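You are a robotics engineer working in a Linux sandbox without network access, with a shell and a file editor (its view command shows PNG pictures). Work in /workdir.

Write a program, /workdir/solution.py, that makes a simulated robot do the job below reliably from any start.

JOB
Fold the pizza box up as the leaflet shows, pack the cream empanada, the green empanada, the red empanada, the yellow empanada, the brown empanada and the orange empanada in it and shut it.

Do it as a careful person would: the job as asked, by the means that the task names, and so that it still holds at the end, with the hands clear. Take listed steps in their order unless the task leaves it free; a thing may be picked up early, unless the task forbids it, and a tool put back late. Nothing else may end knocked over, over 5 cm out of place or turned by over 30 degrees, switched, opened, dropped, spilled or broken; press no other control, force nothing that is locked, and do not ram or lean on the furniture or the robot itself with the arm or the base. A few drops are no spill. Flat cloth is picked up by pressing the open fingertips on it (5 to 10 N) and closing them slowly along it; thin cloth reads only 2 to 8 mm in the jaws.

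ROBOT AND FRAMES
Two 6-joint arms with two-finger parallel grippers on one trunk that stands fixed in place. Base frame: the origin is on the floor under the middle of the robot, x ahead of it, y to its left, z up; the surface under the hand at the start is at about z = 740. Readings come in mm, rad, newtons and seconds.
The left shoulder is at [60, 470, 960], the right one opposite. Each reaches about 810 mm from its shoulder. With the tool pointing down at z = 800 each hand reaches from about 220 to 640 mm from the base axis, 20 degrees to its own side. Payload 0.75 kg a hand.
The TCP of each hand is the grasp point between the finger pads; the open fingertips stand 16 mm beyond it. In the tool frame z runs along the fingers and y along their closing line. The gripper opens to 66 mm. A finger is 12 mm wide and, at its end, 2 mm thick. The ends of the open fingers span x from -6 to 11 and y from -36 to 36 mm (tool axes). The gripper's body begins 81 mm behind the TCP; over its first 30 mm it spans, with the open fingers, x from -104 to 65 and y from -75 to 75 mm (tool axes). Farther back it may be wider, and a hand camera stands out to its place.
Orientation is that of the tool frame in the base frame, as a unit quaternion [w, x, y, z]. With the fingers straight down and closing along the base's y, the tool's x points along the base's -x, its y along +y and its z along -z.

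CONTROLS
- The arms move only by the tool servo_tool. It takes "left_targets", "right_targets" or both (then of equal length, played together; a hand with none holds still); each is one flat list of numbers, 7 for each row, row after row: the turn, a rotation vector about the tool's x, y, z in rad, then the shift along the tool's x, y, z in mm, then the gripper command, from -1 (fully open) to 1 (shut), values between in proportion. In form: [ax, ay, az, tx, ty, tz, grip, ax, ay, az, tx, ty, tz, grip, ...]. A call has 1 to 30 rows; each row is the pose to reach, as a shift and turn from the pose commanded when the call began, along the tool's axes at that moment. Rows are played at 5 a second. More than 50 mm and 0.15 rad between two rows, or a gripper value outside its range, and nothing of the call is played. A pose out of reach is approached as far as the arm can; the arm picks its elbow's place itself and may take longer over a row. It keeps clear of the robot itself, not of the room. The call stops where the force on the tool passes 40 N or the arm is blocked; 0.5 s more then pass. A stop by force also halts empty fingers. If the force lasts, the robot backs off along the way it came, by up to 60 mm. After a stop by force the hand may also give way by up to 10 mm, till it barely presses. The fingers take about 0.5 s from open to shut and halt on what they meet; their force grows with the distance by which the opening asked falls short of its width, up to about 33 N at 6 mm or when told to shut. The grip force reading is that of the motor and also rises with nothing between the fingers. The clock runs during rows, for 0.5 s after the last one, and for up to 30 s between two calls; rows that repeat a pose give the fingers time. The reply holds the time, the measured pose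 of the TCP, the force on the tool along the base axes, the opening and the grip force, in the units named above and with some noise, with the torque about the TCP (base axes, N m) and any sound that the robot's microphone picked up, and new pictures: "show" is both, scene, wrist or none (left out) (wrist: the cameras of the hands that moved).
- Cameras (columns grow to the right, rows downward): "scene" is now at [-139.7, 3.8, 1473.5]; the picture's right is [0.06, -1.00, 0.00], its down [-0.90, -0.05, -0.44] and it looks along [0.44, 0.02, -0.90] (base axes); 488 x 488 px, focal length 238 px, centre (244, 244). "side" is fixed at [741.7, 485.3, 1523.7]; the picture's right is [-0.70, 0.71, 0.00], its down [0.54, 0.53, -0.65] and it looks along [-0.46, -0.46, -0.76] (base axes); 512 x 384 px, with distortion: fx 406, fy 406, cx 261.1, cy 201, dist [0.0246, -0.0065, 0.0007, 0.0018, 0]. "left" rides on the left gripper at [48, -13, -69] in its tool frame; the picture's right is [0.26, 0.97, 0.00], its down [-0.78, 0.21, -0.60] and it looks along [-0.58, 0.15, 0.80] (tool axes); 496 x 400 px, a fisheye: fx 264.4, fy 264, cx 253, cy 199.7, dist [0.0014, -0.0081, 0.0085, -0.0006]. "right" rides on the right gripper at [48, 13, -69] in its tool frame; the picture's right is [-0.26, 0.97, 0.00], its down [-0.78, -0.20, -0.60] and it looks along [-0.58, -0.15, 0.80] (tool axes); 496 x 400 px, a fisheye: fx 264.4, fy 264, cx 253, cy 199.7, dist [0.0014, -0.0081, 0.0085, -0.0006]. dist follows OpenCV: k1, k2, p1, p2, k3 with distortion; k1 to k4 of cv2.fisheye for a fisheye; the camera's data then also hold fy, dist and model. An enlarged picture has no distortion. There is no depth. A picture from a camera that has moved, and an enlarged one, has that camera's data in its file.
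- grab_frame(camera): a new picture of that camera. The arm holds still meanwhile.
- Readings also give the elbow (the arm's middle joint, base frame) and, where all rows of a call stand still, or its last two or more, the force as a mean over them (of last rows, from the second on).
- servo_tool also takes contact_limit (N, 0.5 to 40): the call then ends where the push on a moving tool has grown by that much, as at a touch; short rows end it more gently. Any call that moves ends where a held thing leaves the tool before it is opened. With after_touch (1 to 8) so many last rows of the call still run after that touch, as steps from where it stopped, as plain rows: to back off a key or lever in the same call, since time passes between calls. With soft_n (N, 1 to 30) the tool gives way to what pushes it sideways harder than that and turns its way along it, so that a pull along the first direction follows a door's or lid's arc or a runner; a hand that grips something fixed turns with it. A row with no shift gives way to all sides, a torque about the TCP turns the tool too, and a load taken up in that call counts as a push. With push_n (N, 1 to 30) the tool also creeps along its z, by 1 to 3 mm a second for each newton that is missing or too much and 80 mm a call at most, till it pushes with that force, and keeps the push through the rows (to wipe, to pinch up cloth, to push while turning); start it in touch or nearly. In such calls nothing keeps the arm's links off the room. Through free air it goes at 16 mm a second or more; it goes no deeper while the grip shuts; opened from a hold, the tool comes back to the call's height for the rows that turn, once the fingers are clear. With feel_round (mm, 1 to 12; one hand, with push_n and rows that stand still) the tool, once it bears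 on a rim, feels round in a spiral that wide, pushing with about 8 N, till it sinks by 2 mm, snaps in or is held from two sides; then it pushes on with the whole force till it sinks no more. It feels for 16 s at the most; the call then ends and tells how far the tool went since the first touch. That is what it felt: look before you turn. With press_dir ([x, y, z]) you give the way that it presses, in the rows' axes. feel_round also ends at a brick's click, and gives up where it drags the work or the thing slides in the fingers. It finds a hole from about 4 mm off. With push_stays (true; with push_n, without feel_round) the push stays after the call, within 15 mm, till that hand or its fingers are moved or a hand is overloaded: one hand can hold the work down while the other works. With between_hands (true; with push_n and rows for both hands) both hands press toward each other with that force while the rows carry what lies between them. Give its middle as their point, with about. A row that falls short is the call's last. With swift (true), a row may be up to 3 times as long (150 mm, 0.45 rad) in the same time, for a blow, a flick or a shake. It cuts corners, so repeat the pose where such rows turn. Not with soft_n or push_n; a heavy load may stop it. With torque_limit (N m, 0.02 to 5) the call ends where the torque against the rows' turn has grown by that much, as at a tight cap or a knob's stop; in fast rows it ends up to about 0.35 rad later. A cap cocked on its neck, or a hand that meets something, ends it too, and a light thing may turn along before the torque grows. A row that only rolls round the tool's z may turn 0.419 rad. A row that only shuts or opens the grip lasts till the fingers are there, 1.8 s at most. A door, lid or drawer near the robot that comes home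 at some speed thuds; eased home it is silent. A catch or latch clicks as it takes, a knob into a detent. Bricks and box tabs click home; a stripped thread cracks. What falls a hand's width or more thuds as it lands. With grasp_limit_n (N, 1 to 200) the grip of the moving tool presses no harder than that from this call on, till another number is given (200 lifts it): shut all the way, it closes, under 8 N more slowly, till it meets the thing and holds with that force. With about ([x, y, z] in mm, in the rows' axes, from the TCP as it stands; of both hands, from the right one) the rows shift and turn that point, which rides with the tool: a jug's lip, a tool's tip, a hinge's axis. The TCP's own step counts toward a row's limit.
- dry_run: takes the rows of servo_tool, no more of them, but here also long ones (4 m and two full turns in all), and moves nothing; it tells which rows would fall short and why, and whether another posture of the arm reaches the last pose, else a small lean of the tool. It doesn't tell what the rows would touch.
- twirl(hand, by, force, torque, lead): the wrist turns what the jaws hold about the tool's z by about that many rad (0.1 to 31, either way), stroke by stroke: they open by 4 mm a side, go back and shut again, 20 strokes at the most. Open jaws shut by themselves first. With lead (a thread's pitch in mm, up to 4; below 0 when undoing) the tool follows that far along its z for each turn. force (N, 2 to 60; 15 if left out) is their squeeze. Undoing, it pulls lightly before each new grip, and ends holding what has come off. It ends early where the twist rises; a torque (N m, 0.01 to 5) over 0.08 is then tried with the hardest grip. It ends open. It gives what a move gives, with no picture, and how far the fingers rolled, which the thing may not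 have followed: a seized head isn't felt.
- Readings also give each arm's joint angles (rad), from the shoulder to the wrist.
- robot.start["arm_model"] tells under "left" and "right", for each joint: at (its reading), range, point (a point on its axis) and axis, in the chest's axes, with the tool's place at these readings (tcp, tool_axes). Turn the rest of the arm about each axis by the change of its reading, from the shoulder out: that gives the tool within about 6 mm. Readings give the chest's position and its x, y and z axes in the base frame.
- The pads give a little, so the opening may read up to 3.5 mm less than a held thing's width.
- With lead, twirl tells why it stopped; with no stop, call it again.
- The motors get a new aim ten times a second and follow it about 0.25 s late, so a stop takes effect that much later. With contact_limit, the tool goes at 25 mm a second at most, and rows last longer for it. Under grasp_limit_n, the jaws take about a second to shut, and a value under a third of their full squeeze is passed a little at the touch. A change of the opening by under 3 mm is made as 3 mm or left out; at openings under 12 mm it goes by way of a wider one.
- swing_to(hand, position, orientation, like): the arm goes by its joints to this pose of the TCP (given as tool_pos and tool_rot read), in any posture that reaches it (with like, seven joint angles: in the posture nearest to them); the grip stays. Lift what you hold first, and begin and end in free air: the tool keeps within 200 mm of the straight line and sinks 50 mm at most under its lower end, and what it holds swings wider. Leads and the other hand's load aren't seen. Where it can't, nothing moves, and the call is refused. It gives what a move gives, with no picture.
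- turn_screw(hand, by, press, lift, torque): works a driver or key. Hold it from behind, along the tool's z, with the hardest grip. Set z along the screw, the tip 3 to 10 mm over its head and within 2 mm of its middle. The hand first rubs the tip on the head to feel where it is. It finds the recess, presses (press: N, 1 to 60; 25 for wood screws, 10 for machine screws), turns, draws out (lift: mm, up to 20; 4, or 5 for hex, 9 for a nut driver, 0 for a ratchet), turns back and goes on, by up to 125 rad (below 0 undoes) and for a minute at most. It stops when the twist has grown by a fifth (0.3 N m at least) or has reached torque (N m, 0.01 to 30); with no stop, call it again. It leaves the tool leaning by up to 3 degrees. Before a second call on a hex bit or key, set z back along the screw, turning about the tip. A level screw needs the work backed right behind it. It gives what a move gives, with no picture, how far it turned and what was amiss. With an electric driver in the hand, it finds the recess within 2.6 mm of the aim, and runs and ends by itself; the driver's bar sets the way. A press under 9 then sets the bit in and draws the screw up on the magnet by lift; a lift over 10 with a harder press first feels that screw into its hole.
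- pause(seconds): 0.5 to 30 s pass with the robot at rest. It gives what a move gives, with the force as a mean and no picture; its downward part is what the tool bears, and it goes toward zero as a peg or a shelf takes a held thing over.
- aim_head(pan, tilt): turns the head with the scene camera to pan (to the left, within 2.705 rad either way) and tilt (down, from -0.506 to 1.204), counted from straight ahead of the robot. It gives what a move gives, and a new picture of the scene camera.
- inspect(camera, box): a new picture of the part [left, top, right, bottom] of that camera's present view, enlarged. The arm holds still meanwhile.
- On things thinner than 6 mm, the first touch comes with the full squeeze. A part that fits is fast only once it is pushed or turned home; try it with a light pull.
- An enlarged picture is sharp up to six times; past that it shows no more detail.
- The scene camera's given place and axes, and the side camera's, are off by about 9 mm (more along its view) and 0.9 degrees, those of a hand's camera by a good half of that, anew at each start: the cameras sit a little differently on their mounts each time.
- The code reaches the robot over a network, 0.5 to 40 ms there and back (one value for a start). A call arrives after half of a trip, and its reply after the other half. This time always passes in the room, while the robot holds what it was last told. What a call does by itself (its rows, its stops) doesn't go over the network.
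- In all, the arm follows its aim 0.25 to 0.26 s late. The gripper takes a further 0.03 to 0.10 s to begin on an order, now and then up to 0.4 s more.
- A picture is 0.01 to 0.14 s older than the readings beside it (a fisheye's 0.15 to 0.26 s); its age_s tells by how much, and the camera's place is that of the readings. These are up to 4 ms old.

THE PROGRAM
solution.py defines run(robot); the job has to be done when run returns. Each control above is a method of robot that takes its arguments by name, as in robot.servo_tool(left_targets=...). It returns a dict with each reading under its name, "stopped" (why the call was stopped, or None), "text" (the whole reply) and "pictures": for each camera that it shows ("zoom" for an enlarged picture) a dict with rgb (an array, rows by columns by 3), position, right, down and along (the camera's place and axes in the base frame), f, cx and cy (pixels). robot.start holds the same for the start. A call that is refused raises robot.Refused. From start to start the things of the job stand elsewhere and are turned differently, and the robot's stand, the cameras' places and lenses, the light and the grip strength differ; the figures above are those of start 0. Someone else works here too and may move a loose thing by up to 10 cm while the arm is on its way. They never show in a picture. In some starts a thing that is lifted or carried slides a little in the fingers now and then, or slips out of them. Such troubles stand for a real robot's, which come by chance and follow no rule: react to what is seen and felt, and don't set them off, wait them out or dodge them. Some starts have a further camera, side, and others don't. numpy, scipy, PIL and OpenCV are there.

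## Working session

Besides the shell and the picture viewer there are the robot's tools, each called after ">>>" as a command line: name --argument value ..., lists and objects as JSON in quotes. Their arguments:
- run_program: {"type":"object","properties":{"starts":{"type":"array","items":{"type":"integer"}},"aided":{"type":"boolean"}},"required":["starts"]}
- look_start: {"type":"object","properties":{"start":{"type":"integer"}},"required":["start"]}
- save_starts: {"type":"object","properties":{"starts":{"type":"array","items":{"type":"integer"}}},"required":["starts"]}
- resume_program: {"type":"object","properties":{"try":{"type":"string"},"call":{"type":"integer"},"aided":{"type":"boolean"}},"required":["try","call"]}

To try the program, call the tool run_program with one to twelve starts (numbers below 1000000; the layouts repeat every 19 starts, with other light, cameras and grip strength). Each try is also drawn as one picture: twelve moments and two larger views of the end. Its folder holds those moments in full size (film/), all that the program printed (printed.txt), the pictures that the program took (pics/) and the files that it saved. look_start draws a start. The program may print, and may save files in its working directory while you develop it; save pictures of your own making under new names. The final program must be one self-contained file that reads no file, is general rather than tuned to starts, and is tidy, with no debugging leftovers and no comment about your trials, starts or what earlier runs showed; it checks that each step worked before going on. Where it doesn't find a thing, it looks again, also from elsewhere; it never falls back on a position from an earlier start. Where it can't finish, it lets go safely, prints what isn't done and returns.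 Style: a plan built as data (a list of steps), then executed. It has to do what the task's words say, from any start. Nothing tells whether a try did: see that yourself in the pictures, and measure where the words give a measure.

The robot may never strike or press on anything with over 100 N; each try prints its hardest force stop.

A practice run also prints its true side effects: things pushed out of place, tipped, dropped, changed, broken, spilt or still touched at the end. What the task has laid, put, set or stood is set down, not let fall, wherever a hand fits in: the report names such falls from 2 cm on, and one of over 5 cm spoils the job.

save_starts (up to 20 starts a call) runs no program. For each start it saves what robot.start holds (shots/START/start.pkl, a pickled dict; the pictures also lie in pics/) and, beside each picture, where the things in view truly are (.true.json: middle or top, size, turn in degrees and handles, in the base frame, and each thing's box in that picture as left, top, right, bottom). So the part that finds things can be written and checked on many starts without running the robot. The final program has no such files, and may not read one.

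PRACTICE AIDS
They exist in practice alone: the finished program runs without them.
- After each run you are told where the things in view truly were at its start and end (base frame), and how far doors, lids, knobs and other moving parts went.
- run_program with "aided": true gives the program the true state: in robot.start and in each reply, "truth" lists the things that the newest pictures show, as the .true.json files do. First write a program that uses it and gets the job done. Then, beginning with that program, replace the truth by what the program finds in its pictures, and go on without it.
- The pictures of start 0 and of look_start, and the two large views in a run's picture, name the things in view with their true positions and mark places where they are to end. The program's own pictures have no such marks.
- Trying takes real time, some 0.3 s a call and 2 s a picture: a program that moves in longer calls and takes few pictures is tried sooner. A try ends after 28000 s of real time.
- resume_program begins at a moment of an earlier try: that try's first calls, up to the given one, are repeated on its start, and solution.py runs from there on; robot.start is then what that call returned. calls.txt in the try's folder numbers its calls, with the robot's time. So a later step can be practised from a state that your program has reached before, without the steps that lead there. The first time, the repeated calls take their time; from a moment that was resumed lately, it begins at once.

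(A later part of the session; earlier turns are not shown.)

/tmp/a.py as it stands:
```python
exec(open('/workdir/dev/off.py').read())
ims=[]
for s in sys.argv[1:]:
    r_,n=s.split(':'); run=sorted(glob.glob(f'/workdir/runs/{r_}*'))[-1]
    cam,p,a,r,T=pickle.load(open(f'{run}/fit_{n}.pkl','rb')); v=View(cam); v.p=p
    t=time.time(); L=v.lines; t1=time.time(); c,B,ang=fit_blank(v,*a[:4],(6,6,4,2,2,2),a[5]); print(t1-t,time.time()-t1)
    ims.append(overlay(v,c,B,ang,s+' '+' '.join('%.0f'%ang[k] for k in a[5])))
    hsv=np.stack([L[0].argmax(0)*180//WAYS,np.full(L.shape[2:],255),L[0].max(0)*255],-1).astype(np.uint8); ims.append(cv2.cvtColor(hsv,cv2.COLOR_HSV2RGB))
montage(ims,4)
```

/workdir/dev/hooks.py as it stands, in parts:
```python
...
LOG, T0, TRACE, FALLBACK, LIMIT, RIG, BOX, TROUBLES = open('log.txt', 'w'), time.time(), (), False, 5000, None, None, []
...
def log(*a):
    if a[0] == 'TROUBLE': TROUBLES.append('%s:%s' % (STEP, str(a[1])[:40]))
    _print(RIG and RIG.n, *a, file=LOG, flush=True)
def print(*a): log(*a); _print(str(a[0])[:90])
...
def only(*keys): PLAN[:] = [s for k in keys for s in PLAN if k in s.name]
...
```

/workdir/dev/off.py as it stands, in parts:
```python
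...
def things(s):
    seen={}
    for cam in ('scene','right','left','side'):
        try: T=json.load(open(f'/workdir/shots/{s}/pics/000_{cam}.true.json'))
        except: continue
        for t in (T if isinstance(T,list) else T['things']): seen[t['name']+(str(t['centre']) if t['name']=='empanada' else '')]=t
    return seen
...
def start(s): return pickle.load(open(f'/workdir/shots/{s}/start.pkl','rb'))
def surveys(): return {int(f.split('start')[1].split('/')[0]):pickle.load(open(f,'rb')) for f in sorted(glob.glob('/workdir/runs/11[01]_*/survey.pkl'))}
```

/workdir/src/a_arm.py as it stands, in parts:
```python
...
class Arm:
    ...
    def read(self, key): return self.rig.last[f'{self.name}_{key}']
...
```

```bash
cd /workdir; cat dev/hooks.py dev/off.py dev/m.py dev/mk.sh tmp/a.py; head -30 src/d_lock.py; ls -la src old/*
```

```text
# ---- development hooks
import pickle, os, time, sys, traceback
np.set_printoptions(precision=1, suppress=True, linewidth=220)
TRUE = {'far side': 'left side', 'near side': 'right side', 'far wing': 'left lid wing', 'near wing': 'right lid wing', 'flap': 'lid flap', 'front': 'front wall', 'top': 'wall top', 'inner': 'inner wall', 'back': 'back wall', 'lid': 'lid',
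        'far front ear': 'left front ear', 'near front ear': 'right front ear', 'far back ear': 'left back ear', 'near back ear': 'right back ear'}
LOG, T0, TRACE, FALLBACK, LIMIT, RIG, BOX, TROUBLES = open('log.txt', 'w'), time.time(), (), False, 5000, None, None, []
_print = print
def log(*a):
    if a[0] == 'TROUBLE': TROUBLES.append('%s:%s' % (STEP, str(a[1])[:40]))
    _print(RIG and RIG.n, *a, file=LOG, flush=True)
def print(*a): log(*a); _print(str(a[0])[:90])
class Enough(BaseException): pass
def short(k): return ''.join(w[0] for w in k.split()) if ' ' in k else k
_init, _call = Rig.__init__, Rig.call
def _note(s, r):
    s.n += 1
    if s.n:
        for l in r['text'].split('\n'):
            if not l.startswith(('time:', 'left_', 'right_', 'chest', 'head pan', 'right joints allow', 'left joints allow', 'stops so far', 'a new picture')) and 'right_tool_pos' in r and l.strip(): log('   !', l[:150])
    for t in r.get('truth') or []: s.truth[t['name']] = dict(t, n=s.n)
    if r.get('truth'): s.things = r['truth']
    for k, p in (r.get('pictures') or {}).items(): p['file'] = '%03d_%s' % (s.n, k)
    return r
def _rig_init(s, robot):
    global RIG
    if 'arm_model' not in robot.start: robot.start['arm_model'] = pickle.load(open('/workdir/shots/0/start.pkl', 'rb'))['arm_model']
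    RIG = s; s.n = -1; s.truth = {}; s.things = []; _note(s, robot.start); _init(s, robot)
Rig.__init__ = _rig_init
def _timed_call(s, tool, **k):
    if time.time() - T0 > LIMIT: raise Enough('time')
    try: return _note(s, _call(s, tool, **k))
    except s.robot.Refused as e: s.n += 1; log('   ! refused', tool, str(e)[:200]); raise
Rig.call = _timed_call
def truesite():
    b = RIG.truth['pizza box']; return Site(vec(*b['centre'][:2], 743), rz(b['yaw'] - 180))
def trueangle(name, age=3):
    t = RIG.truth.get('pizza box ' + TRUE[name])
    if t and t['n'] >= RIG.n - age: return t['now']
    t = RIG.truth.get('pizza box lid')
    if name == 'back' and t and t['n'] >= RIG.n - age:
        c = truesite().local(vec(*t['centre'])) - FRONT
        return min(np.arange(-4, 100, 1.), key=lambda b: norm(on_panel({'back': b, 'lid': t['now']}, 'lid', -256.5, -1.5) - c[1:]))
def brief(keys=TRUE, age=3):
    b = RIG.truth.get('pizza box')
    if b is None: return ''
    out = '[%d %d %d t%d%s]' % (*b['centre'][:2], b['yaw'] % 360 - 180, b['tilt'], '' if b['n'] >= RIG.n - age else "'")
    for k in keys:
        a, t = trueangle(k, age), RIG.truth.get('pizza box ' + TRUE[k])
        if a is not None and abs(a) > 2: out += ' %s=%.0f' % (short(k), a)
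        elif a is None and t and abs(t['now']) > 2: out += " %s=%.0f'" % (short(k), t['now'])
    return out
def nearest(p):
    es = [t for t in RIG.things if t['name'] == 'empanada']
    if not es: return ''
    t = min(es, key=lambda t: norm(vec(*t['centre']) - p)); return 'true-%s yaw %.0f tilt %.0f' % (vec(*t['centre']) - p, t['yaw'] % 360, t['tilt'])
def _rec(k): return (k.view.camera['file'], k.view.p, k.view.R, k.c, k.B, k.angles)
_fit, _measure, _track, _look, _go, _arrange = Box.fit, Box.measure, Box.track, Box.look, Arm.go, arrange
RECS = open('recs.pkl', 'wb')
def fit(s, view, c, B, pivot, spread, count=1200):
    k = s.lastfit = _fit(s, view, c, B, pivot, spread, count)
    pickle.dump(('fit', RIG.n, _rec(k), (c, B, pivot, spread, count), dict(s.angles), dict(s.doubts), RIG.truth.get('pizza box'), {n: trueangle(n) for n in TRUE if n != 'back'}), RECS); return k
def measure(s, *ks, **o):
    d = dict(s.doubts); _measure(s, *ks, **o); T = {n: trueangle(n) for n in d}
    if d:
        pickle.dump(('measure', RIG.n, [_rec(k) for k in ks], d, T, dict(s.angles)), RECS); RECS.flush()
        log('   measure', *['%s %.0f/%s' % (short(n), s.angles[n], '?' if T[n] is None else '%.0f%s' % (T[n], ' BAD' * int(abs(T[n] - s.angles[n]) > 7 and n not in ('top', 'inner')))) for n in d])
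    for n in d:
        if FALLBACK and T[n] is not None and abs(T[n] - s.angles[n]) > 7 and n not in ('top', 'inner'): s.angles[n] = T[n]
def track(s, *a, **k):
    r = _track(s, *a, **k); e = ''
    if RIG.truth.get('pizza box', {}).get('n') == RIG.n: e = '%s %.1f' % ((s.site.origin - truesite().origin)[:2], bearing((truesite().axes.T @ s.site.axes)[:, 0]))
    log('   track %.2f' % s.lastfit.match(), 'WEAK' * (not r), np.round(s.site.origin[:2]), '%.0f' % bearing(s.site.axes[:, 0]), 'err', e); return r
def look(s, arm, *a, **k):
    r = _look(s, arm, *a, **k); log('   look', arm.name, '%.2f' % s.lastfit.match(), 'WEAK' * (not r), arm.error[:3], np.degrees(arm.error[3:])); return r
def go(s, *a, **k):
    r = _go(s, *a, **k); f = sys._getframe(1); name = f.f_code.co_name
    if any(t in STEP for t in TRACE) and ARRANGED and name not in ('travel', 'touch'):
        RIG.call('inspect', camera='scene', box=TRACEBOX); site = BOX.site_for(s).sub(FRONT)
        keys = ('front', 'top', 'inner', 'far front ear', 'near front ear', 'far side', 'near side') if 'roll' in STEP else ('top', 'back', 'lid', 'flap', 'far wing', 'near wing')
        log('      >', name, s.name[0], np.round(site.local(s.now().tip(1 if s.name == 'left' or 'roll' not in STEP else -1))), 'w%.0f g%.0f F%s' % (s.now().w, s.grip(), np.round(s.force())), brief(keys, 0), 'STOP' * bool(r))
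    return r
def arrange(box, needs):
    global ARRANGED
    ARRANGED = False; _arrange(box, needs); ARRANGED = True; _box(box)
    here = vec(*box.site.origin[:2], bearing(box.site.axes[:, 0]))[None]; log('arranged', here[0], 'strain %.1f crowd %.1f' % (strain(box, here, needs[0])[0], crowding(box, here)[0]))
def _box(box):
    global TRACEBOX
    u = View(box.head.picture, box.head.shift, box.head.Q).pixels(box.site.world((0, 70, 30) if 'roll' in STEP else (0, -60, 60))); h = 42 if 'roll' in STEP else 70; TRACEBOX = [int(v) for v in (*u - h, *u + h)]
Box.fit, Box.measure, Box.track, Box.look, Arm.go = fit, measure, track, look, go
def _plain(v):
    if isinstance(v, (Pose, Site, Table)): return ('#', type(v).__name__, {k: _plain(x) for k, x in vars(v).items()})
    if isinstance(v, (list, tuple)): return type(v)(_plain(x) for x in v)
    if isinstance(v, dict): return {k: _plain(x) for k, x in v.items()}
    return v
def _back(v):
    if isinstance(v, tuple) and len(v) == 3 and isinstance(v[0], str) and v[0] == '#':
        o = object.__new__(globals()[v[1]]); vars(o).update(_back(v[2])); return o
    if isinstance(v, (list, tuple)): return type(v)(_back(x) for x in v)
    if isinstance(v, dict): return {k: _back(x) for k, x in v.items()}
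    return v
STEP, ARRANGED, RESUME = '', True, None
def begin(box, step, attempt):
    global STEP, BOX, ARRANGED
    STEP, BOX, ARRANGED = step.name, box, True; _box(box)
    pickle.dump([_plain({k: v for k, v in vars(o).items() if k not in ('rig', 'head', 'lastfit', 'robot', 'arms', 'left', 'right', 'last')}) for o in (RIG, RIG.left, RIG.right, box, box.head)], open(f'state_{RIG.n}.pkl', 'wb'))
    log('STEP', step.name, attempt or '', 'sim %.0f real %.0f' % (RIG.last['time'], time.time() - T0), brief(age=9999))
_box_init = Box.__init__
def _box_start(s, rig):
    if not RESUME: return _box_init(s, rig)
    s.rig, s.head = rig, object.__new__(Head); s.head.rig = rig
    for o, p in zip((rig, rig.left, rig.right, s, s.head), pickle.load(open('/workdir/runs/%s/state_%d.pkl' % RESUME, 'rb'))): vars(o).update(_back(p))
Box.__init__ = _box_start
def finish(box):
    box.head.zoom(box.site.world((0, -30, 30)), 200); log('END sim %.0f real %.0f' % (RIG.last['time'], time.time() - T0), brief())
def only(*keys): PLAN[:] = [s for k in keys for s in PLAN if k in s.name]
def between(a, b=None):
    names = [s.name for s in PLAN]; i = lambda k: next(j for j, n in enumerate(names) if k in n); PLAN[:] = PLAN[i(a):b and i(b) + 1]
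def setup(robot): pass
_run = run
def run(robot):
    setup(robot)
    try: _run(robot)
    except Enough as e: log('ENOUGH', e); _print('enough at', STEP)
    except Exception: log(traceback.format_exc()); _print('CRASH', traceback.format_exc()[-300:])
    _print(len(TROUBLES), 'troubles')
import sys,json,glob,re,pickle,time
for f in ('a_arm','b_see'): exec(open(f'/workdir/src/{f}.py').read())
np.set_printoptions(precision=1, suppress=True, linewidth=170)
from PIL import Image
def q2r(q): return Rotation.from_quat([q[1], q[2], q[3], q[0]]).as_matrix()
def load(f):
    p=json.load(open(f[:-4]+'.json')); p['rgb']=np.array(Image.open(f).convert('RGB')); return p
def overlay(v,c,B,angles,tag=''):
    im=v.rgb.copy(); k=Sketch(v,c,B,angles); at=v.pixels(k.points); t=k.normal[:,::-1]*(1,-1)*2
    for p,d,q in zip(at,t,k.read(at,1.2)): cv2.line(im,tuple(((p-d)*16).astype(int)),tuple(((p+d)*16).astype(int)),(0,90,255) if q>.33 else (255,0,0),1,cv2.LINE_AA,4)
    cv2.putText(im,tag+' %.2f'%k.match(),(5,18),0,.55,(255,0,255),1); return im
TRUE = {'far side': 'left side', 'near side': 'right side', 'far wing': 'left lid wing', 'near wing': 'right lid wing', 'flap': 'lid flap', 'front': 'front wall', 'top': 'wall top', 'inner': 'inner wall', 'back': 'back wall', 'lid': 'lid',
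        'far front ear': 'left front ear', 'near front ear': 'right front ear', 'far back ear': 'left back ear', 'near back ear': 'right back ear'}
def trueangles(T): return {k:T['pizza box '+m]['now'] for k,m in TRUE.items() if 'pizza box '+m in T}
def montage(ims,cols,f='/workdir/tmp/m.png'):
    h=max(i.shape[0] for i in ims); w=max(i.shape[1] for i in ims); M=np.zeros(((len(ims)+cols-1)//cols*h,cols*w,3),np.uint8)
    for n,i in enumerate(ims): M[n//cols*h:n//cols*h+i.shape[0],n%cols*w:n%cols*w+i.shape[1]]=i
    Image.fromarray(M).save(f)
def things(s):
    seen={}
    for cam in ('scene','right','left','side'):
        try: T=json.load(open(f'/workdir/shots/{s}/pics/000_{cam}.true.json'))
        except: continue
        for t in (T if isinstance(T,list) else T['things']): seen[t['name']+(str(t['centre']) if t['name']=='empanada' else '')]=t
    return seen
def truebox(s):
    t=things(s)['pizza box']; return vec(*t['centre'][:2],743),rz(t['yaw']-180)
def start(s): return pickle.load(open(f'/workdir/shots/{s}/start.pkl','rb'))
def surveys(): return {int(f.split('start')[1].split('/')[0]):pickle.load(open(f,'rb')) for f in sorted(glob.glob('/workdir/runs/11[01]_*/survey.pkl'))}
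#!/usr/bin/env python3
"""m.py RUN [cols] name name ... -> tmp/m.png montage"""
import sys,glob,os,numpy as np
from PIL import Image,ImageDraw
a=sys.argv[1:]
run=sorted(glob.glob(f'/workdir/runs/{a[0]}*'))[-1] if a[0]!='last' else sorted(glob.glob('/workdir/runs/*'))[-1]
cols=int(a[1]); S=int(a[2]); fs=[]
allp=sorted(glob.glob(f'{run}/pics/*.png'),key=lambda f:int(os.path.basename(f).split('_')[0]))
for n in a[3:]:
    if ':' in n:
        k,lo,hi=n.split(':'); fs+=[f for f in allp if k in os.path.basename(f)][int(lo) if lo else None:int(hi) if hi else None]; continue
    fs+=sorted(glob.glob(f'{run}/pics/{n}*.png')) or sorted(glob.glob(f'{run}/{n}'))
rows=(len(fs)+cols-1)//cols
M=Image.new('RGB',(cols*S,rows*S))
for i,f in enumerate(fs):
    im=Image.open(f).convert('RGB'); k=S/max(im.size); im=im.resize((int(im.width*k),int(im.height*k)),Image.LANCZOS)
    ImageDraw.Draw(im).text((3,3),os.path.basename(f)[:-4],fill=(255,0,255))
    M.paste(im,((i%cols)*S,(i//cols)*S))
M.save('/workdir/tmp/m.png'); print(run,len(fs))
#!/bin/sh
cd /workdir; cat src/[a-y]_*.py dev/hooks.py "$@" > solution.py; python3 -m py_compile solution.py
exec(open('/workdir/dev/off.py').read())
for f in ('c_box','d_fold','e_lock','f_pack','g_plan'): exec(open(f'/workdir/src/{f}.py').read())
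S=surveys(); ims=[]; F=pickle.load(open('/workdir/tmp/fix.pkl','rb'))
class R_: start=start(0)
rig=Rig(R_)
def drag(box,to): box.site=Site(vec(*to,743),box.site.axes); out.append('D(%d,%d)'%tuple(to))
def swivel(box,wall,yaw): box.site=Site(box.site.origin,rz(yaw)); out.append('S%s%d'%(wall[0],yaw))
for n,s in list(S.items())[int(sys.argv[1])::2]:
    Q,t=F[n]; w=View(s['scene'],t,Q); b=s['truth']['pizza box']; t0=time.time()
    box=object.__new__(Box); box.rig=rig; box.site=Site(vec(*b['centre'][:2],743),rz(b['yaw']-180)); box.angles=dict.fromkeys(PANELS,0); T=box.table=Table(w,box.site.origin); out=[]
    g=grid(np.arange(900,100,-3.5),np.arange(600,-1100,-3.5),741); im=w.sample(w.rgb,g).copy(); im[np.abs(T.room(g))<4.9]=(255,0,0)
    for i,st in enumerate(PLAN):
        if not st.need: continue
        k=len(out)
        try: arrange(box,[l.need for l in PLAN[i:] if l.need])
        except Stuck: out.append('STUCK')
        here=vec(*box.site.origin[:2],bearing(box.site.axes[:,0]))[None]; x=strain(box,here,st.need)[0]+crowding(box,here)[0]
        if len(out)>k: out[k]='%d:'%i+out[k]
        if x>3: out.append('[%d:%.0f]'%(i,x))
        if st.act is fold: box.angles[st.arguments[0]]=st.arguments[1]+5
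        if st.act is turn_in: box.angles[st.arguments[1]]=st.arguments[2]+8
        if st.act is roll_over: box.angles.update({name: 90 for name in PANELS if name in ('top', 'inner') or 'front' in name or 'side' in name})
        if st.act is tip_tray: box.angles['back']=14
        if st.act is raise_back: box.angles.update(back=33,lid=10)
    sh=s['truth']['baking sheet']; ss=Site(vec(*sh['centre']),rz(sh['yaw']))
    es=[e for e in s['truth'].values() if e['name']=='empanada']; es.sort(key=lambda t:(round(ss.local(vec(*t['centre']))[1]/77),-ss.local(vec(*t['centre']))[0]))
    for c,e in zip(COLOURS,es):
        p=vec(*e['centre'][:2],750); pl=plan_carry(box,p,e['yaw'],SLOTS[c]); tag=''
        if not pl: pl=plan_carry(box,p,e['yaw'],HAND_OVER); tag='+'
        out.append('NONE' if not pl else '%s%.0f%s'%(pl[0].name[0],np.degrees(np.arccos(-pl[2][2,2])),tag))
    print(n,*out,'%.0fs'%(time.time()-t0)); ims.append(im)
montage(ims,3,'/workdir/tmp/m%s.png'%sys.argv[1])


# ---------------------------------------------------------------- work for both hands

FRONT, BACK = vec(0, 106.6, 0), vec(0, -106.6, -CARD / 2)


class Helper:
    """The left hand at the front wall. Its places are counted outward and upward from the wall's crease."""

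    def __init__(self, box):
        self.box, self.arm = box, box.rig.left
        self.site = box.site_for(self.arm).sub(FRONT)
        for self.lean in range(36, 60, 4):
            if self.arm.ease([self.pose(-14, z, 0) for z in (25, 70)])[0] > .15:
                break
        R = rx(-self.lean - 8) @ DOWN
        box.sight(self.arm, (-40, 150), R, swing=self.arm.ease([self.site.pose((-40, 45, 170), R, OPEN)])[1])
        self.site = box.site.sub(FRONT)

    def pose(self, out, z, w, push=0, press=0, tipped=0, lean=0):
        Q, hinge, R = rx(tipped), BACK - FRONT, ry(-20) @ rx(-max(lean, self.lean + tipped / 2)) @ DOWN
        return self.site.pose(hinge + Q @ (vec(-45, out, z) - hinge), R, w, 1, Q @ vec(0, -push, -press))

    def tip(self):
        return self.site.local(self.arm.now().tip(1))

    def stand_wall(self, out, push):
        self.arm.go(self.pose(70, 90, OPEN), self.pose(70, 28, OPEN), free=True, grasp_limit_n=200)
        self.arm.go(self.pose(45, 26, OPEN), self.pose(out, 30, OPEN, push), step=5)
-rw-r--r-- 1 agent agent 5723 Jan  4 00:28 old/hooks1.py

old/src1:
total 64
drwxr-xr-x 2 agent agent  4096 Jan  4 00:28 .
drwxr-xr-x 4 agent agent  4096 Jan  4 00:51 ..
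-rw-r--r-- 1 agent agent 11211 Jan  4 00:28 a_arm.py
-rw-r--r-- 1 agent agent 12026 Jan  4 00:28 b_see.py
-rw-r--r-- 1 agent agent 19399 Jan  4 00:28 c_box.py
-rw-r--r-- 1 agent agent 10325 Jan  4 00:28 d_lock.py

old/src2:
total 68
drwxr-xr-x 2 agent agent  4096 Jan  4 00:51 .
drwxr-xr-x 4 agent agent  4096 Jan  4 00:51 ..
-rw-r--r-- 1 agent agent 11233 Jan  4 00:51 a_arm.py
-rw-r--r-- 1 agent agent 15728 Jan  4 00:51 b_see.py
-rw-r--r-- 1 agent agent 19399 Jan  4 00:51 c_box.py
-rw-r--r-- 1 agent agent 10325 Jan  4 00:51 d_lock.py

src:
total 108
drwxr-xr-x  2 agent agent  4096 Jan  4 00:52 .
drwxr-xr-x 11 agent agent  4096 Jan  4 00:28 ..
-rw-r--r--  1 agent agent 13573 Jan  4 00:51 a_arm.py
-rw-r--r--  1 agent agent 15905 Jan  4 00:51 b_see.py
-rw-r--r--  1 agent agent 12124 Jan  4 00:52 c_box.py
-rw-r--r--  1 agent agent 13462 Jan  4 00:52 d_fold.py
-rw-r--r--  1 agent agent 10325 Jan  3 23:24 d_lock.py
-rw-r--r--  1 agent agent 13483 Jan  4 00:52 e_lock.py
-rw-r--r--  1 agent agent  4971 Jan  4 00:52 f_pack.py
-rw-r--r--  1 agent agent  3119 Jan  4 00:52 g_plan.py
```

View /workdir/start0/pics/000_scene.png

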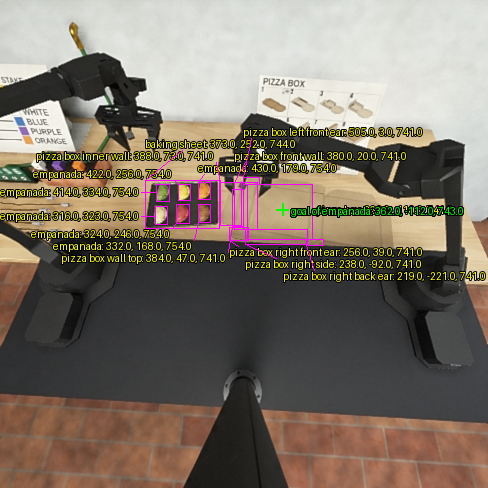

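```bash
cd /workdir; rm src/d_lock.py; cat > dev/u1.py <<'E'
FALLBACK=True; LIMIT=800
def setup(robot):
    n = int(os.getcwd().split('start')[-1].split('/')[0]) if 'start' in os.getcwd() else -1
    log(os.getcwd(), n)
    b = [t for t in robot.start['truth'] if t['name'] == 'pizza box'][0]
    k = int(b['centre'][0] + b['centre'][1]) % 3
    log('k', k)
    if n % 3 == 1: only('find', 'pack')
    if n % 3 == 2: only('find', 'flap', 'far wing')
E
sh dev/mk.sh dev/u1.py; ls runs | tail -3; cat runs/111*/printed.txt | head -5; grep -n "getcwd\|def setup" dev/*.py | head
```

```text
111_start32
111_start33
111_start37
dev/e1.py:2:    print(os.getcwd(), os.path.exists('/workdir/dev/lib0.py'))
dev/hooks.py:119:def setup(robot): pass
dev/u1.py:2:def setup(robot):
dev/u1.py:3:    n = int(os.getcwd().split('start')[-1].split('/')[0]) if 'start' in os.getcwd() else -1
dev/u1.py:4:    log(os.getcwd(), n)
```

```bash
cd /workdir; grep -l "True\|False" runs/00[1-3]*/printed.txt | head -2 | xargs head -2; cat > tmp/k.py <<'E'
exec(open('/workdir/dev/off.py').read())
for s in range(19):
    T=things(s); b=T['pizza box']; sh=T['baking sheet']; st=start(s)
    print(s, np.round(b['centre'][:2]), round(b['yaw']%360-180), 'sheet', np.round(sh['centre'][:2]), round(sh['yaw']), np.round(st['left_tool_pos']), np.round(st['right_tool_pos']))
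S=surveys()
for n,s in S.items():
    b=s['truth']['pizza box']; sh=s['truth']['baking sheet']; print(n,n%19,np.round(b['centre'][:2]), round(b['yaw']%360-180), 'sheet', np.round(sh['centre'][:2]), round(sh['yaw']))
E
python3 tmp/k.py
```

```text
/workdir/runs/003_start18 True
2  t=3.4 cmd [ 383. -314.  903.] meas-cmd [-2.1  0.7 -1.9] rot [-0.2  0.1 -0.2] F [-0.3, 1.1, 2.1] w 65.9 gf 0.0
0 [ 362. -110.] -8 sheet [373. 252.] -174 [ 368.  310. 1004.] [286.   6. 942.]
1 [ 412. -269.] -36 sheet [438. 183.] 72 [385. 163. 984.] [ 279.  -70. 1036.]
2 [ 468. -434.] 3 sheet [428. 116.] -68 [395. 132. 968.] [ 354. -222. 1052.]
3 [ 418. -178.] 9 sheet [588. 238.] -162 [ 402.  330. 1001.] [ 337. -101. 1001.]
4 [ 359. -200.] -1 sheet [508. 236.] -95 [478. 350. 968.] [ 343.  -79. 1012.]
5 [ 477. -319.] -38 sheet [488. 174.] -147 [ 325.  142. 1003.] [ 334. -115. 1026.]
6 [ 322. -353.] 28 sheet [430. 124.] 42 [ 332.  122. 1031.] [ 383. -163.  975.]
7 [ 482. -236.] 20 sheet [461. 148.] -145 [ 360.  211. 1006.] [ 323. -142. 1022.]
8 [ 410. -341.] -7 sheet [425. -19.] -164 [352.   9. 978.] [ 422. -353. 1030.]
9 [ 360. -299.] 29 sheet [428. 218.] 96 [461. 299. 971.] [ 343.  -77. 1003.]Traceback (most recent call last):
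  File "/workdir/tmp/k.py", line 3, in <module>
    T=things(s); b=T['pizza box']; sh=T['baking sheet']; st=start(s)
                                      ~^^^^^^^^^^^^^^^^
KeyError: 'baking sheet'
```

>>> run_program --starts '[21,19,23]' --aided true

```text
start 21: the program ran to its end; ended at 537 s after 398 calls; force stops 2, the hardest at 49 N; side effects: pz box roll is still touched; pz box inner is still touched; picture: runs/112_start21/film.png
truly, at the start (base frame, mm): pizza box middle [468.0, -434.0, 741.0], turned -177.0 degrees; empanada middle [375.0, 42.0, 754.0], turned -64.0 degrees; pizza box inside top [469.0, -436.0, 743.0], turned -177.0 degrees; empanada middle [338.0, 133.0, 754.0], turned -74.0 degrees; empanada middle [447.0, 70.0, 754.0], turned -71.0 degrees; empanada middle [411.0, 162.0, 754.0], turned -61.0 degrees; empanada middle [520.0, 100.0, 754.0], turned -63.0 degrees; empanada middle [483.0, 191.0, 754.0], turned -72.0 degrees; pizza box right front ear middle [335.0, -310.0, 741.0], turned to -0.0 degrees (shut 90.0, open 0.0); pizza box inner wall middle [457.0, -250.0, 741.0], turned to 0.0 degrees (shut 90.0, open 0.0); baking sheet middle [428.0, 116.0, 744.0], turned -68.0 degrees; pizza box wall top middle [459.0, -276.0, 741.0], turned to 0.0 degrees (shut 90.0, open 0.0); pizza box front wall middle [461.0, -304.0, 741.0], turned to -0.0 degrees (shut 90.0, open 0.0); pizza box right side middle [343.0, -442.0, 741.0], turned to 0.0 degrees (shut 90.0, open 0.0); pizza box left front ear middle [586.0, -295.0, 741.0], turned to -0.0 degrees (shut 90.0, open 0.0)
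truly, at the end (base frame, mm): pizza box middle [460.0, -476.0, 742.0], turned 170.0 degrees; empanada middle [375.0, 42.0, 754.0], turned -64.0 degrees; pizza box inside top [460.0, -478.0, 743.0], turned 170.0 degrees; empanada middle [338.0, 133.0, 754.0], turned -74.0 degrees; empanada middle [447.0, 70.0, 754.0], turned -71.0 degrees; empanada middle [411.0, 162.0, 754.0], turned -61.0 degrees; empanada middle [520.0, 100.0, 754.0], turned -63.0 degrees; empanada middle [483.0, 191.0, 754.0], turned -72.0 degrees; pizza box inner wall middle [490.0, -296.0, 751.0], turned to 24.4 degrees (shut 90.0, open 0.0); pizza box wall top middle [486.0, -321.0, 741.0], turned to 0.2 degrees (shut 90.0, open 0.0); pizza box front wall middle [482.0, -347.0, 741.0], turned to -0.0 degrees (shut 90.0, open 0.0); pizza box left front ear middle [560.0, -380.0, 773.0], turned to 72.3 degrees (shut 90.0, open 0.0); pizza box right front ear middle [399.0, -353.0, 772.0], turned to 74.2 degrees (shut 90.0, open 0.0); pizza box left side middle [568.0, -495.0, 764.0], turned to 71.1 degrees (shut 90.0, open 0.0); pizza box right side middle [354.0, -458.0, 765.0], turned to 74.6 degrees (shut 90.0, open 0.0); pizza box leaflet middle [737.0, -390.0, 873.0], turned -95.0 degrees
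truly, parts that move: pizza box right front ear turns from 90 (shut) to 0 (open) degrees: -0 at the start, -9.4 to 139 on the way, 74.2 at the end; pizza box inner wall turns from 90 (shut) to 0 (open) degrees: 0 at the start, -0.2 to 28.8 on the way, 24.4 at the end; pizza box wall top turns from 90 (shut) to 0 (open) degrees: 0 at the start, -0.4 to 3.4 on the way, 0.2 at the end; pizza box front wall turns from 90 (shut) to 0 (open) degrees: -0 at the start, -0.1 to 0.3 on the way, -0 at the end; pizza box right side turns from 90 (shut) to 0 (open) degrees: 0 at the start, 0 to 138 on the way, 74.6 at the end; pizza box left front ear turns from 90 (shut) to 0 (open) degrees: -0 at the start, -5.3 to 143 on the way, 72.3 at the end; pizza box right back ear turns from 90 (shut) to 0 (open) degrees: 0 at the start, -9.7 to 130.1 on the way, 72.2 at the end; pizza box right lid wing turns from 90 (shut) to 0 (open) degrees: 0 at the start, 0 to 0 on the way, 0 at the end
enough at crease the inner wall
0 troubles

start 19: the program ran to its end; ended at 341 s after 266 calls; force stops 0; side effects: none; picture: runs/112_start19/film.png
truly, at the start (base frame, mm): pizza box middle [362.0, -110.0, 741.0], turned 172.0 degrees; empanada middle [316.0, 323.0, 754.0], turned -170.0 degrees; pizza box inside top [362.0, -112.0, 743.0], turned 172.0 degrees; empanada middle [414.0, 334.0, 754.0], turned -180.0 degrees; empanada middle [324.0, 246.0, 754.0], turned -177.0 degrees; empanada middle [422.0, 256.0, 754.0], turned -167.0 degrees; empanada middle [332.0, 168.0, 754.0], turned -169.0 degrees; empanada middle [430.0, 179.0, 754.0], turned -178.0 degrees; pizza box front wall middle [380.0, 20.0, 741.0], turned to -0.0 degrees (shut 90.0, open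 0.0); pizza box wall top middle [384.0, 47.0, 741.0], turned to 0.0 degrees (shut 90.0, open 0.0); pizza box inner wall middle [388.0, 73.0, 741.0], turned to 0.0 degrees (shut 90.0, open 0.0); pizza box right front ear middle [256.0, 39.0, 741.0], turned to -0.0 degrees (shut 90.0, open 0.0); baking sheet middle [373.0, 252.0, 744.0], turned -174.0 degrees; pizza box right side middle [238.0, -92.0, 741.0], turned to 0.0 degrees (shut 90.0, open 0.0); pizza box left front ear middle [505.0, 3.0, 741.0], turned to -0.0 degrees (shut 90.0, open 0.0); pizza box left side middle [486.0, -128.0, 741.0], turned to 0.0 degrees (shut 90.0, open 0.0)
truly, at the end (base frame, mm): pizza box middle [363.0, -109.0, 741.0], turned 172.0 degrees; empanada middle [406.0, -158.0, 753.0], turned -95.0 degrees; pizza box inside top [362.0, -110.0, 743.0], turned 172.0 degrees; empanada middle [307.0, -148.0, 753.0], turned -99.0 degrees; empanada middle [357.0, -149.0, 753.0], turned -98.0 degrees; empanada middle [419.0, -73.0, 753.0], turned -99.0 degrees; empanada middle [366.0, -74.0, 753.0], turned -99.0 degrees; empanada middle [315.0, -64.0, 753.0], turned -99.0 degrees; baking sheet middle [373.0, 252.0, 744.0], turned -174.0 degrees; pizza box lid flap middle [309.0, -482.0, 741.0], turned to 0.0 degrees (shut 90.0, open 0.0); pizza box lid middle [327.0, -362.0, 741.0], turned to -0.0 degrees (shut 90.0, open 0.0); right succulent trough middle [485.0, 685.0, 798.0], turned -90.0 degrees; pizza box left lid wing middle [441.0, -382.0, 742.0], turned to 0.0 degrees (shut 90.0, open 0.0); pizza box right lid wing middle [211.0, -349.0, 742.0], turned to 0.0 degrees (shut 90.0, open 0.0); pizza box inner wall middle [389.0, 74.0, 742.0], turned to -0.0 degrees (shut 90.0, open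 0.0)
truly, parts that move: pizza box front wall turns from 90 (shut) to 0 (open) degrees: -0 at the start, -0 to -0 on the way, 0 at the end; pizza box wall top turns from 90 (shut) to 0 (open) degrees: 0 at the start, 0 to 0 on the way, -0 at the end; pizza box inner wall turns from 90 (shut) to 0 (open) degrees: 0 at the start, 0 to 0 on the way, -0 at the end; pizza box right front ear turns from 90 (shut) to 0 (open) degrees: -0 at the start, -0 to -0 on the way, 0 at the end; pizza box right side turns from 90 (shut) to 0 (open) degrees: 0 at the start, 0 to 0 on the way, 0 at the end; pizza box left front ear turns from 90 (shut) to 0 (open) degrees: -0 at the start, -0 to -0 on the way, 0 at the end; pizza box left side turns from 90 (shut) to 0 (open) degrees: 0 at the start, 0 to 0 on the way, 0 at the end; pizza box back wall turns from 90 (shut) to 0 (open) degrees: -0 at the start, -0 to -0 on the way, 0 at the end
0 troubles

start 23: the program ran to its end; ended at 539 s after 441 calls; force stops 1, the hardest at 44 N; side effects: pz box lid is still touched; pz box left dust is still touched; picture: runs/112_start23/film.png
truly, at the start (base frame, mm): pizza box middle [359.0, -200.0, 741.0], turned 179.0 degrees; empanada middle [427.0, 194.0, 754.0], turned -91.0 degrees; pizza box inside top [359.0, -201.0, 743.0], turned 179.0 degrees; empanada middle [436.0, 292.0, 754.0], turned -101.0 degrees; empanada middle [505.0, 187.0, 754.0], turned -98.0 degrees; empanada middle [514.0, 285.0, 754.0], turned -88.0 degrees; empanada middle [582.0, 179.0, 754.0], turned -90.0 degrees; empanada middle [592.0, 278.0, 754.0], turned -99.0 degrees; pizza box right front ear middle [234.0, -66.0, 741.0], turned to -0.0 degrees (shut 90.0,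 open 0.0); pizza box wall top middle [360.0, -42.0, 741.0], turned to 0.0 degrees (shut 90.0, open 0.0); pizza box inner wall middle [360.0, -15.0, 741.0], turned to 0.0 degrees (shut 90.0, open 0.0); pizza box front wall middle [360.0, -69.0, 741.0], turned to -0.0 degrees (shut 90.0, open 0.0); baking sheet middle [508.0, 236.0, 744.0], turned -95.0 degrees; pizza box right side middle [233.0, -199.0, 741.0], turned to 0.0 degrees (shut 90.0, open 0.0); pizza box left front ear middle [485.0, -69.0, 741.0], turned to -0.0 degrees (shut 90.0, open 0.0); pizza box left side middle [484.0, -201.0, 741.0], turned to 0.0 degrees (shut 90.0, open 0.0)
truly, at the end (base frame, mm): pizza box middle [304.0, -62.0, 742.0], turned 178.0 degrees; empanada middle [425.0, 229.0, 754.0], turned -98.0 degrees; pizza box inside top [304.0, -64.0, 743.0], turned 178.0 degrees; empanada middle [444.0, 326.0, 754.0], turned -107.0 degrees; empanada middle [501.0, 214.0, 754.0], turned -105.0 degrees; empanada middle [521.0, 312.0, 754.0], turned -95.0 degrees; empanada middle [577.0, 199.0, 754.0], turned -97.0 degrees; empanada middle [598.0, 296.0, 754.0], turned -106.0 degrees; pizza box left lid wing middle [409.0, -326.0, 744.0], turned to 6.4 degrees (shut 90.0, open 0.0); pizza box lid middle [293.0, -318.0, 741.0], turned to 0.1 degrees (shut 90.0, open 0.0); pizza box left back ear middle [424.0, -198.0, 742.0], turned to 0.0 degrees (shut 90.0, open 0.0); pizza box lid flap middle [289.0, -432.0, 757.0], turned to 52.1 degrees (shut 90.0, open 0.0); pizza box back wall middle [299.0, -193.0, 742.0], turned to -0.1 degrees (shut 90.0, open 0.0); pizza box right lid wing middle [177.0, -317.0, 742.0], turned to 0.1 degrees (shut 90.0, open 0.0); pizza box left side middle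 [430.0, -68.0, 742.0], turned to 0.0 degrees (shut 90.0, open 0.0); pizza box right back ear middle [173.0, -187.0, 742.0], turned to -0.0 degrees (shut 90.0, open 0.0)
truly, parts that move: pizza box right front ear turns from 90 (shut) to 0 (open) degrees: -0 at the start, -0 to -0 on the way, 0 at the end; pizza box wall top turns from 90 (shut) to 0 (open) degrees: 0 at the start, 0 to 0 on the way, 0 at the end; pizza box inner wall turns from 90 (shut) to 0 (open) degrees: 0 at the start, 0 to 0 on the way, -0 at the end; pizza box front wall turns from 90 (shut) to 0 (open) degrees: -0 at the start, -0 to -0 on the way, 0 at the end; pizza box right side turns from 90 (shut) to 0 (open) degrees: 0 at the start, 0 to 0 on the way, 0 at the end; pizza box left front ear turns from 90 (shut) to 0 (open) degrees: -0 at the start, -0 to -0 on the way, -0 at the end; pizza box left side turns from 90 (shut) to 0 (open) degrees: 0 at the start, 0 to 0 on the way, 0 at the end; pizza box lid flap turns from 90 (shut) to 0 (open) degrees: 0 at the start, 0 to 107.3 on the way, 52.1 at the end
enough at fold the far wing in
1 troubles
```

```bash
cd /workdir; cut -c1-230 runs/112_start21/log.txt; 
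```

```text
None /workdir/runs/112_start21 21
None k 1
2 STEP find the blank  sim 1 real 2 [468 -434 3 t0]
8    track 0.70  [ 475. -430.] 3 err [6.9 3.6] 0.4
11    track 0.66  [ 482. -435.] 3 err [13.5 -0.9] 0.4
13    look right 0.60  [-15.3  -2.4   1. ] [-1.1 -2.8 -2.7]
16 STEP raise the far side  sim 17 real 25 [468 -434 3 t0]
16 arranged [ 466.2 -437.3    3.4] strain 0.0 crowd 0.0
19    track 0.65  [ 466. -437.] 3 err [-1.9 -3.1] 0.4
21    look right 0.63  [3.2 3.6 2.8] [-0.4 -1.5 -3.6]
24    look right 0.57  [2.5 1.7 1.9] [-0.5 -1.2 -3.1]
45    track 0.67  [ 452. -440.] 4 err [-2.6 -2.3] 0.4
47    look right 0.62  [2.9 3.7 2.7] [-0.4 -1.4 -3.6]
47    measure fs 6/5
47 far side L-3.0 d11 l0.5 w-1.5 g4 |3 w-5 g6 F11,22 |6 w-6 g16 F14,27 |9 w-10 g17 F11,30 |13 w-13 g23 F14,28 |18 w-13 g23 F12,28 |24 w-12 g29 F9,30 |30 w-19 g0 F7,28 => 6
50    look right 0.60  [2.3 1.3 1.8] [-0.5 -1.2 -3. ]
66    track 0.68  [ 437. -442.] 5 err [-2.  -2.9] -0.3
68    look right 0.64  [2.5 4.1 2. ] [-0.5 -1.4 -3.5]
68    measure fs 22/22
68 far side L-3.0 d11 l0.6 w-1.1 g7 |3 w-4 g8 F11,20 |6 w-4 g8 F14,24 |9 w-5 g17 F9,28 |13 w-10 g17 F13,27 |18 w-11 g25 F15,26 |24 w-12 g20 F14,25 |30 w-11 g15 F10,27 |36 w-10 g18 F8,30 |42 w-9 g18 F7,27 => 22
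71    look right 0.58  [2.3 1.5 1.4] [-0.7 -1.2 -3. ]
86    track 0.67  [ 419. -441.] 4 err [-2.3 -2.5] -0.1
88    look right 0.65  [1.6 4.  2.4] [-0.5 -1.5 -3.5]
88    measure fs 34/38
88 far side L-3.0 d12 l0.4 w-1.2 g6 |4 w-3 g6 F5,18 |10 w-8 g9 F12,25 |17 w-7 g6 F13,26 |24 w-7 g4 F11,26 |30 w-6 g6 F8,31 |36 w-6 g4 F7,31 |42 w-7 g6 F8,23 => 34
91    look right 0.60  [1.2 1.3 1.5] [-0.9 -1.2 -3.1]
97    track 0.66  [ 398. -442.] 3 err [-2.4 -2.8] -0.1
99    look right 0.65  [0.2 4.2 2.7] [-0.7 -1.7 -3.3]
99    measure fs 65/67
99 far side flatten to 152 d18 w8/9 g2 F7,15 => 65
102    look right 0.62  [0.3 1.8 1.8] [-1.2 -1.3 -3. ]
106    ! stopped in row 21 (right hand): the held thing left the tool; the commanded pose is now the measured one
109    track 0.67  [ 380. -440.] 3 err [-2.4 -3. ] -0.5
111    look right 0.59  [2.6 3.2 2.1] [-0.6 -1.4 -3.4]
111    measure fs 75/76
111 far side flatten to 152 d36 w18/18 g2 F1,3 => 75
111 STEP raise the near side  sim 145 real 227 [382 -437 3 t0] fs=76
114    track 0.68  [ 380. -440.] 3 err [-2.5 -3.2] -0.5
116    look right 0.62  [1.4 2.6 1.6] [-0.5 -2.7 -2.7]
124    track 0.72  [ 449. -433.] 3 err [-2.  -2.9] -0.4
124 arranged [ 449.  -432.9    2.6] strain 0.0 crowd 0.0
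127    track 0.65  [ 449. -433.] 2 err [-2.1 -2.9] -0.5
129    look right 0.59  [4.7 2.9 2.3] [-0.4 -3.2 -2.1]
132    look right 0.53  [1.5 7.3 2.6] [ 0.4 -3.3 -2.2]
150    ! stopped in row 2 (right hand): the force on the tool passed its limit at 49 N (the readings are from after the stop); the commanded pose is now the me
153    track 0.64  [ 452. -433.] 3 err [-2.9 -3.2] 0.4
155    look right 0.62  [4.  3.1 2.9] [-0.5 -3.3 -2.2]
155    measure ns 3/3
155 near side L-2.3 d11 l0.2 w-1.7 g6 |3 w-4 g7 F3,17 |6 w-4 g7 F9,26 |9 w-4 g18 F12,32 |13 w-7 g23 F10,30 |18 w-9 g17 F14,34 |24 w-8 g0 F0,1 => 3
158    look right 0.53  [1.7 7.7 2.1] [ 0.5 -3.5 -2.2]
166    ! stopped in row 2 (right hand): the force on the tool passed its limit at 40 N (the readings are from after the stop); the commanded pose is now the me
169    track 0.64  [ 456. -434.] 4 err [-3.  -3.2] -0.4
171    look right 0.62  [3.5 2.6 2.5] [-0.4 -3.4 -2.3]
171    measure ns 4/5
171 near side L-2.3 d11 l0.3 w-2.1 g3 |3 w-3 g10 F6,19 |6 w-3 g11 F11,27 |9 w-9 g6 F0,7 => 4
174    look right 0.54  [1.9 7.2 2.2] [ 0.5 -3.5 -2.2]
199    track 0.65  [ 458. -438.] 3 err [-2.5 -3.1] 0.3
201    look right 0.62  [3.6 2.6 2.4] [-0.4 -3.4 -2.1]
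201    measure ns 20/20
201 near side L-2.0 d11 l0.6 w-1.6 g0 |3 w-3 g11 F5,20 |6 w-3 g10 F12,30 |9 w-6 g15 F11,36 |13 w-10 g19 F12,29 |18 w-10 g18 F14,34 |24 w-9 g28 F9,28 |30 w-9 g28 F12,32 |36 w-8 g27 F10,30 |42 w-8 g24 F10,29 => 20
204    look right 0.57  [2.4 6.9 2.5] [ 0.3 -3.4 -2. ]
221    track 0.65  [ 463. -440.] 4 err [-2.3 -3.1] -0.5
223    look right 0.62  [4.  2.5 2.3] [-0.5 -3.3 -2.1]
223    measure ns 32/31
223 near side L-2.0 d12 l0.7 w-3.1 g2 |4 w-2 g13 F7,23 |10 w-1 g12 F12,28 |17 w-2 g12 F11,31 |24 w-2 g8 F12,33 |30 w-2 g6 F11,33 |36 w-2 g7 F12,30 |42 w-4 g4 F10,33 => 32
226    look right 0.57  [2.7 6.5 2.5] [ 0.3 -3.3 -2.1]
232    track 0.59  [ 482. -447.] 1 err [-3.  -2.7] 0.2
234    look right 0.62  [5.7 1.5 2.5] [-0.3 -3.2 -2.1]
234    measure ns 62/62
234 near side flatten to 152 d17 w9/9 g0 F11,20 => 62
237    look right 0.58  [5.  5.5 2.5] [ 0.1 -3.3 -1.9]
240    ! stopped in row 22 (right hand): the held thing left the tool; the commanded pose is now the measured one
243    track 0.64  [ 493. -446.] 1 err [-3.2 -3.1] 0.0
245    look right 0.59  [9.6 1.  3. ] [-0.1 -2.6 -2.2]
245    measure ns 72/73
245 near side flatten to 152 d33 w16/16 g3 F0,6 => 72
248    look right 0.54  [6.1 5.2 2.1] [-0.  -3.1 -1.9]
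251    ! stopped in row 22 (right hand): the held thing left the tool; the commanded pose is now the measured one
254    track 0.63  [ 510. -447.] 1 err [-3.3 -2.9] -0.2
256    look right 0.60  [7.9 0.8 2.9] [-0.1 -2.9 -2. ]
256    measure ns 78/78
256 near side flatten to 152 d38 w12/12 g3 F-0,4 => 78
256 STEP turn the near front ear in  sim 335 real 501 [513 -444 1 t0] fs=75 ns=78
256 arranged [ 509.7 -446.9    0.8] strain 0.0 crowd 0.0
258    track 0.66  [ 509. -447.] 1 err [-3.5 -2.7] -0.1
260    look right 0.55  [9.5 7.  2.6] [-0.7 -2.  -3.6]
263    look right 0.51  [4.9 2.1 2. ] [-0.7 -2.3 -2.2]
269    track 0.68  [ 496. -463.] -2 err [-2.6 -2.8] -0.0
271    look right 0.56  [6.  4.7 2.2] [-0.5 -2.3 -3. ]
271    measure nfe 74/75 ns 76/77
271 near front ear land [-4.3 -0.6 -2.1] w8 g0 F[ 5.  5. 12.] => 74
271 STEP turn the near back ear in  sim 361 real 538 [499 -460 -2 t0] fs=75 ns=77 nfe=75
271 arranged [ 496.4 -462.8   -2. ] strain 0.0 crowd 0.0
274    track 0.68  [ 497. -463.] -2 err [-2.2 -3.3] 0.1
276    look right 0.58  [4.1 3.5 3.3] [-0.9 -1.8 -2.9]
279    look right 0.62  [3.8 4.2 1.2] [-0.9 -2.7 -3. ]
285    track 0.68  [ 489. -448.] -5 err [-2.4 -3.3] -0.1
287    look right 0.55  [5.  3.6 3.5] [-0.7 -1.8 -3. ]
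287    measure nbe 74/72 ns 73/75
287 near back ear land [-5.5 -1.2 -1.2] w2 g11 F[ 3. -3. 12.] => 74
287 STEP turn the far back ear in  sim 388 real 579 [491 -445 -5 t0] fs=75 ns=75 nfe=75 nbe=72
289    track 0.68  [ 488. -448.] -5 err [-2.7 -2.8] -0.2
291    look right 0.58  [4.4 3.9 1.2] [-0.3 -2.4 -2.9]
299    track 0.71  [ 457. -459.] -5 err [-2.4 -2.9] -0.0
299 arranged [ 456.6 -458.9   -5. ] strain 0.0 crowd 0.0
302    track 0.71  [ 456. -459.] -5 err [-2.6 -3.2] -0.1
304    look right 0.63  [ 0.8 -0.3  0.9] [-1.2 -2.7 -2.8]
307    look right 0.62  [2.4 1.  1.7] [-0.5 -2.7 -2.6]
313    track 0.70  [ 465. -451.] -10 err [-2.2 -2.8] 0.3
315    look right 0.61  [ 0.3 -0.9  1.4] [-1.1 -3.  -2.8]
315    measure fbe 74/73 fs 71/72
315 far back ear land [-4.2  0.7 -1.9] w9 g0 F[-9.  0. 23.] => 74
315 STEP turn the far front ear in  sim 429 real 640 [467 -448 -10 t0] fs=72 ns=75 nfe=74 fbe=73 nbe=72
315 arranged [ 464.8 -450.8   -9.7] strain 0.0 crowd 0.0
318    track 0.70  [ 465. -451.] -10 err [-2.4 -2.6] 0.2
320    look right 0.60  [1.3 6.2 0.4] [-0.4 -2.8 -2.8]
323    look right 0.57  [1.1 5.3 0.7] [ 0.1 -2.1 -2.8]
329    track 0.69  [ 467. -455.] -11 err [-2.  -2.6] -0.5
331    look right 0.58  [2.2 5.4 1. ] [-0.1 -2.6 -2.9]
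331    measure ffe 73/73 fs 71/71
331 far front ear land [-3.3 -1.1 -1.4] w8 g0 F[-7. -1. 20.] => 73
331 STEP crease the inner wall  sim 456 real 678 [469 -452 -10 t0] fs=71 ns=75 ffe=73 nfe=74 fbe=73 nbe=72
331 arranged [ 467.  -454.6  -10.5] strain 0.0 crowd 0.0
333    track 0.69  [ 467. -455.] -11 err [-1.9 -2.6] -0.6
335    look right 0.56  [3.5 6.1 0.2] [-0.1 -2.  -2.8]
338    look right 0.50  [1.9 6.2 1. ] [-0.3 -1.9 -3. ]
361    track 0.69  [ 462. -467.] -10 err [-2.5 -2.6] 0.2
363    look right 0.57  [ 2.7  6.6 -2.3] [-0.6 -2.4 -2.9]
363    measure inner 6/9
363 inner L-2.5 d6 l0.3 w-2.7 g1 |3 w-3 g11 F10,20 |6 w-3 g11 F11,25 |9 w-7 g11 F11,30 |13 w-10 g23 F12,28 |18 w-11 g19 F12,29 |24 w-11 g14 F9,30 |30 w-10 g8 F11,31 |36 w-16 g0 F9,24 => 6
366    look right 0.51  [2.6 5.9 0.6] [-0.4 -2.  -3.2]
377    track 0.68  [ 459. -477.] -10 err [-2.  -2.6] 0.3
379    look right 0.58  [ 3.9  5.7 -1.3] [-0.2 -2.1 -2.9]
379    measure inner 7/10
379 inner L-2.5 d6 l0.6 w1.7 g14 |3 w-6 g4 F8,26 |6 w-10 g8 F12,27 |9 w-11 g17 F11,29 |13 w-16 g17 F11,28 => 6
382    look right 0.51  [2.7 5.8 0.5] [-0.4 -2.  -3.1]
398 ENOUGH time
```

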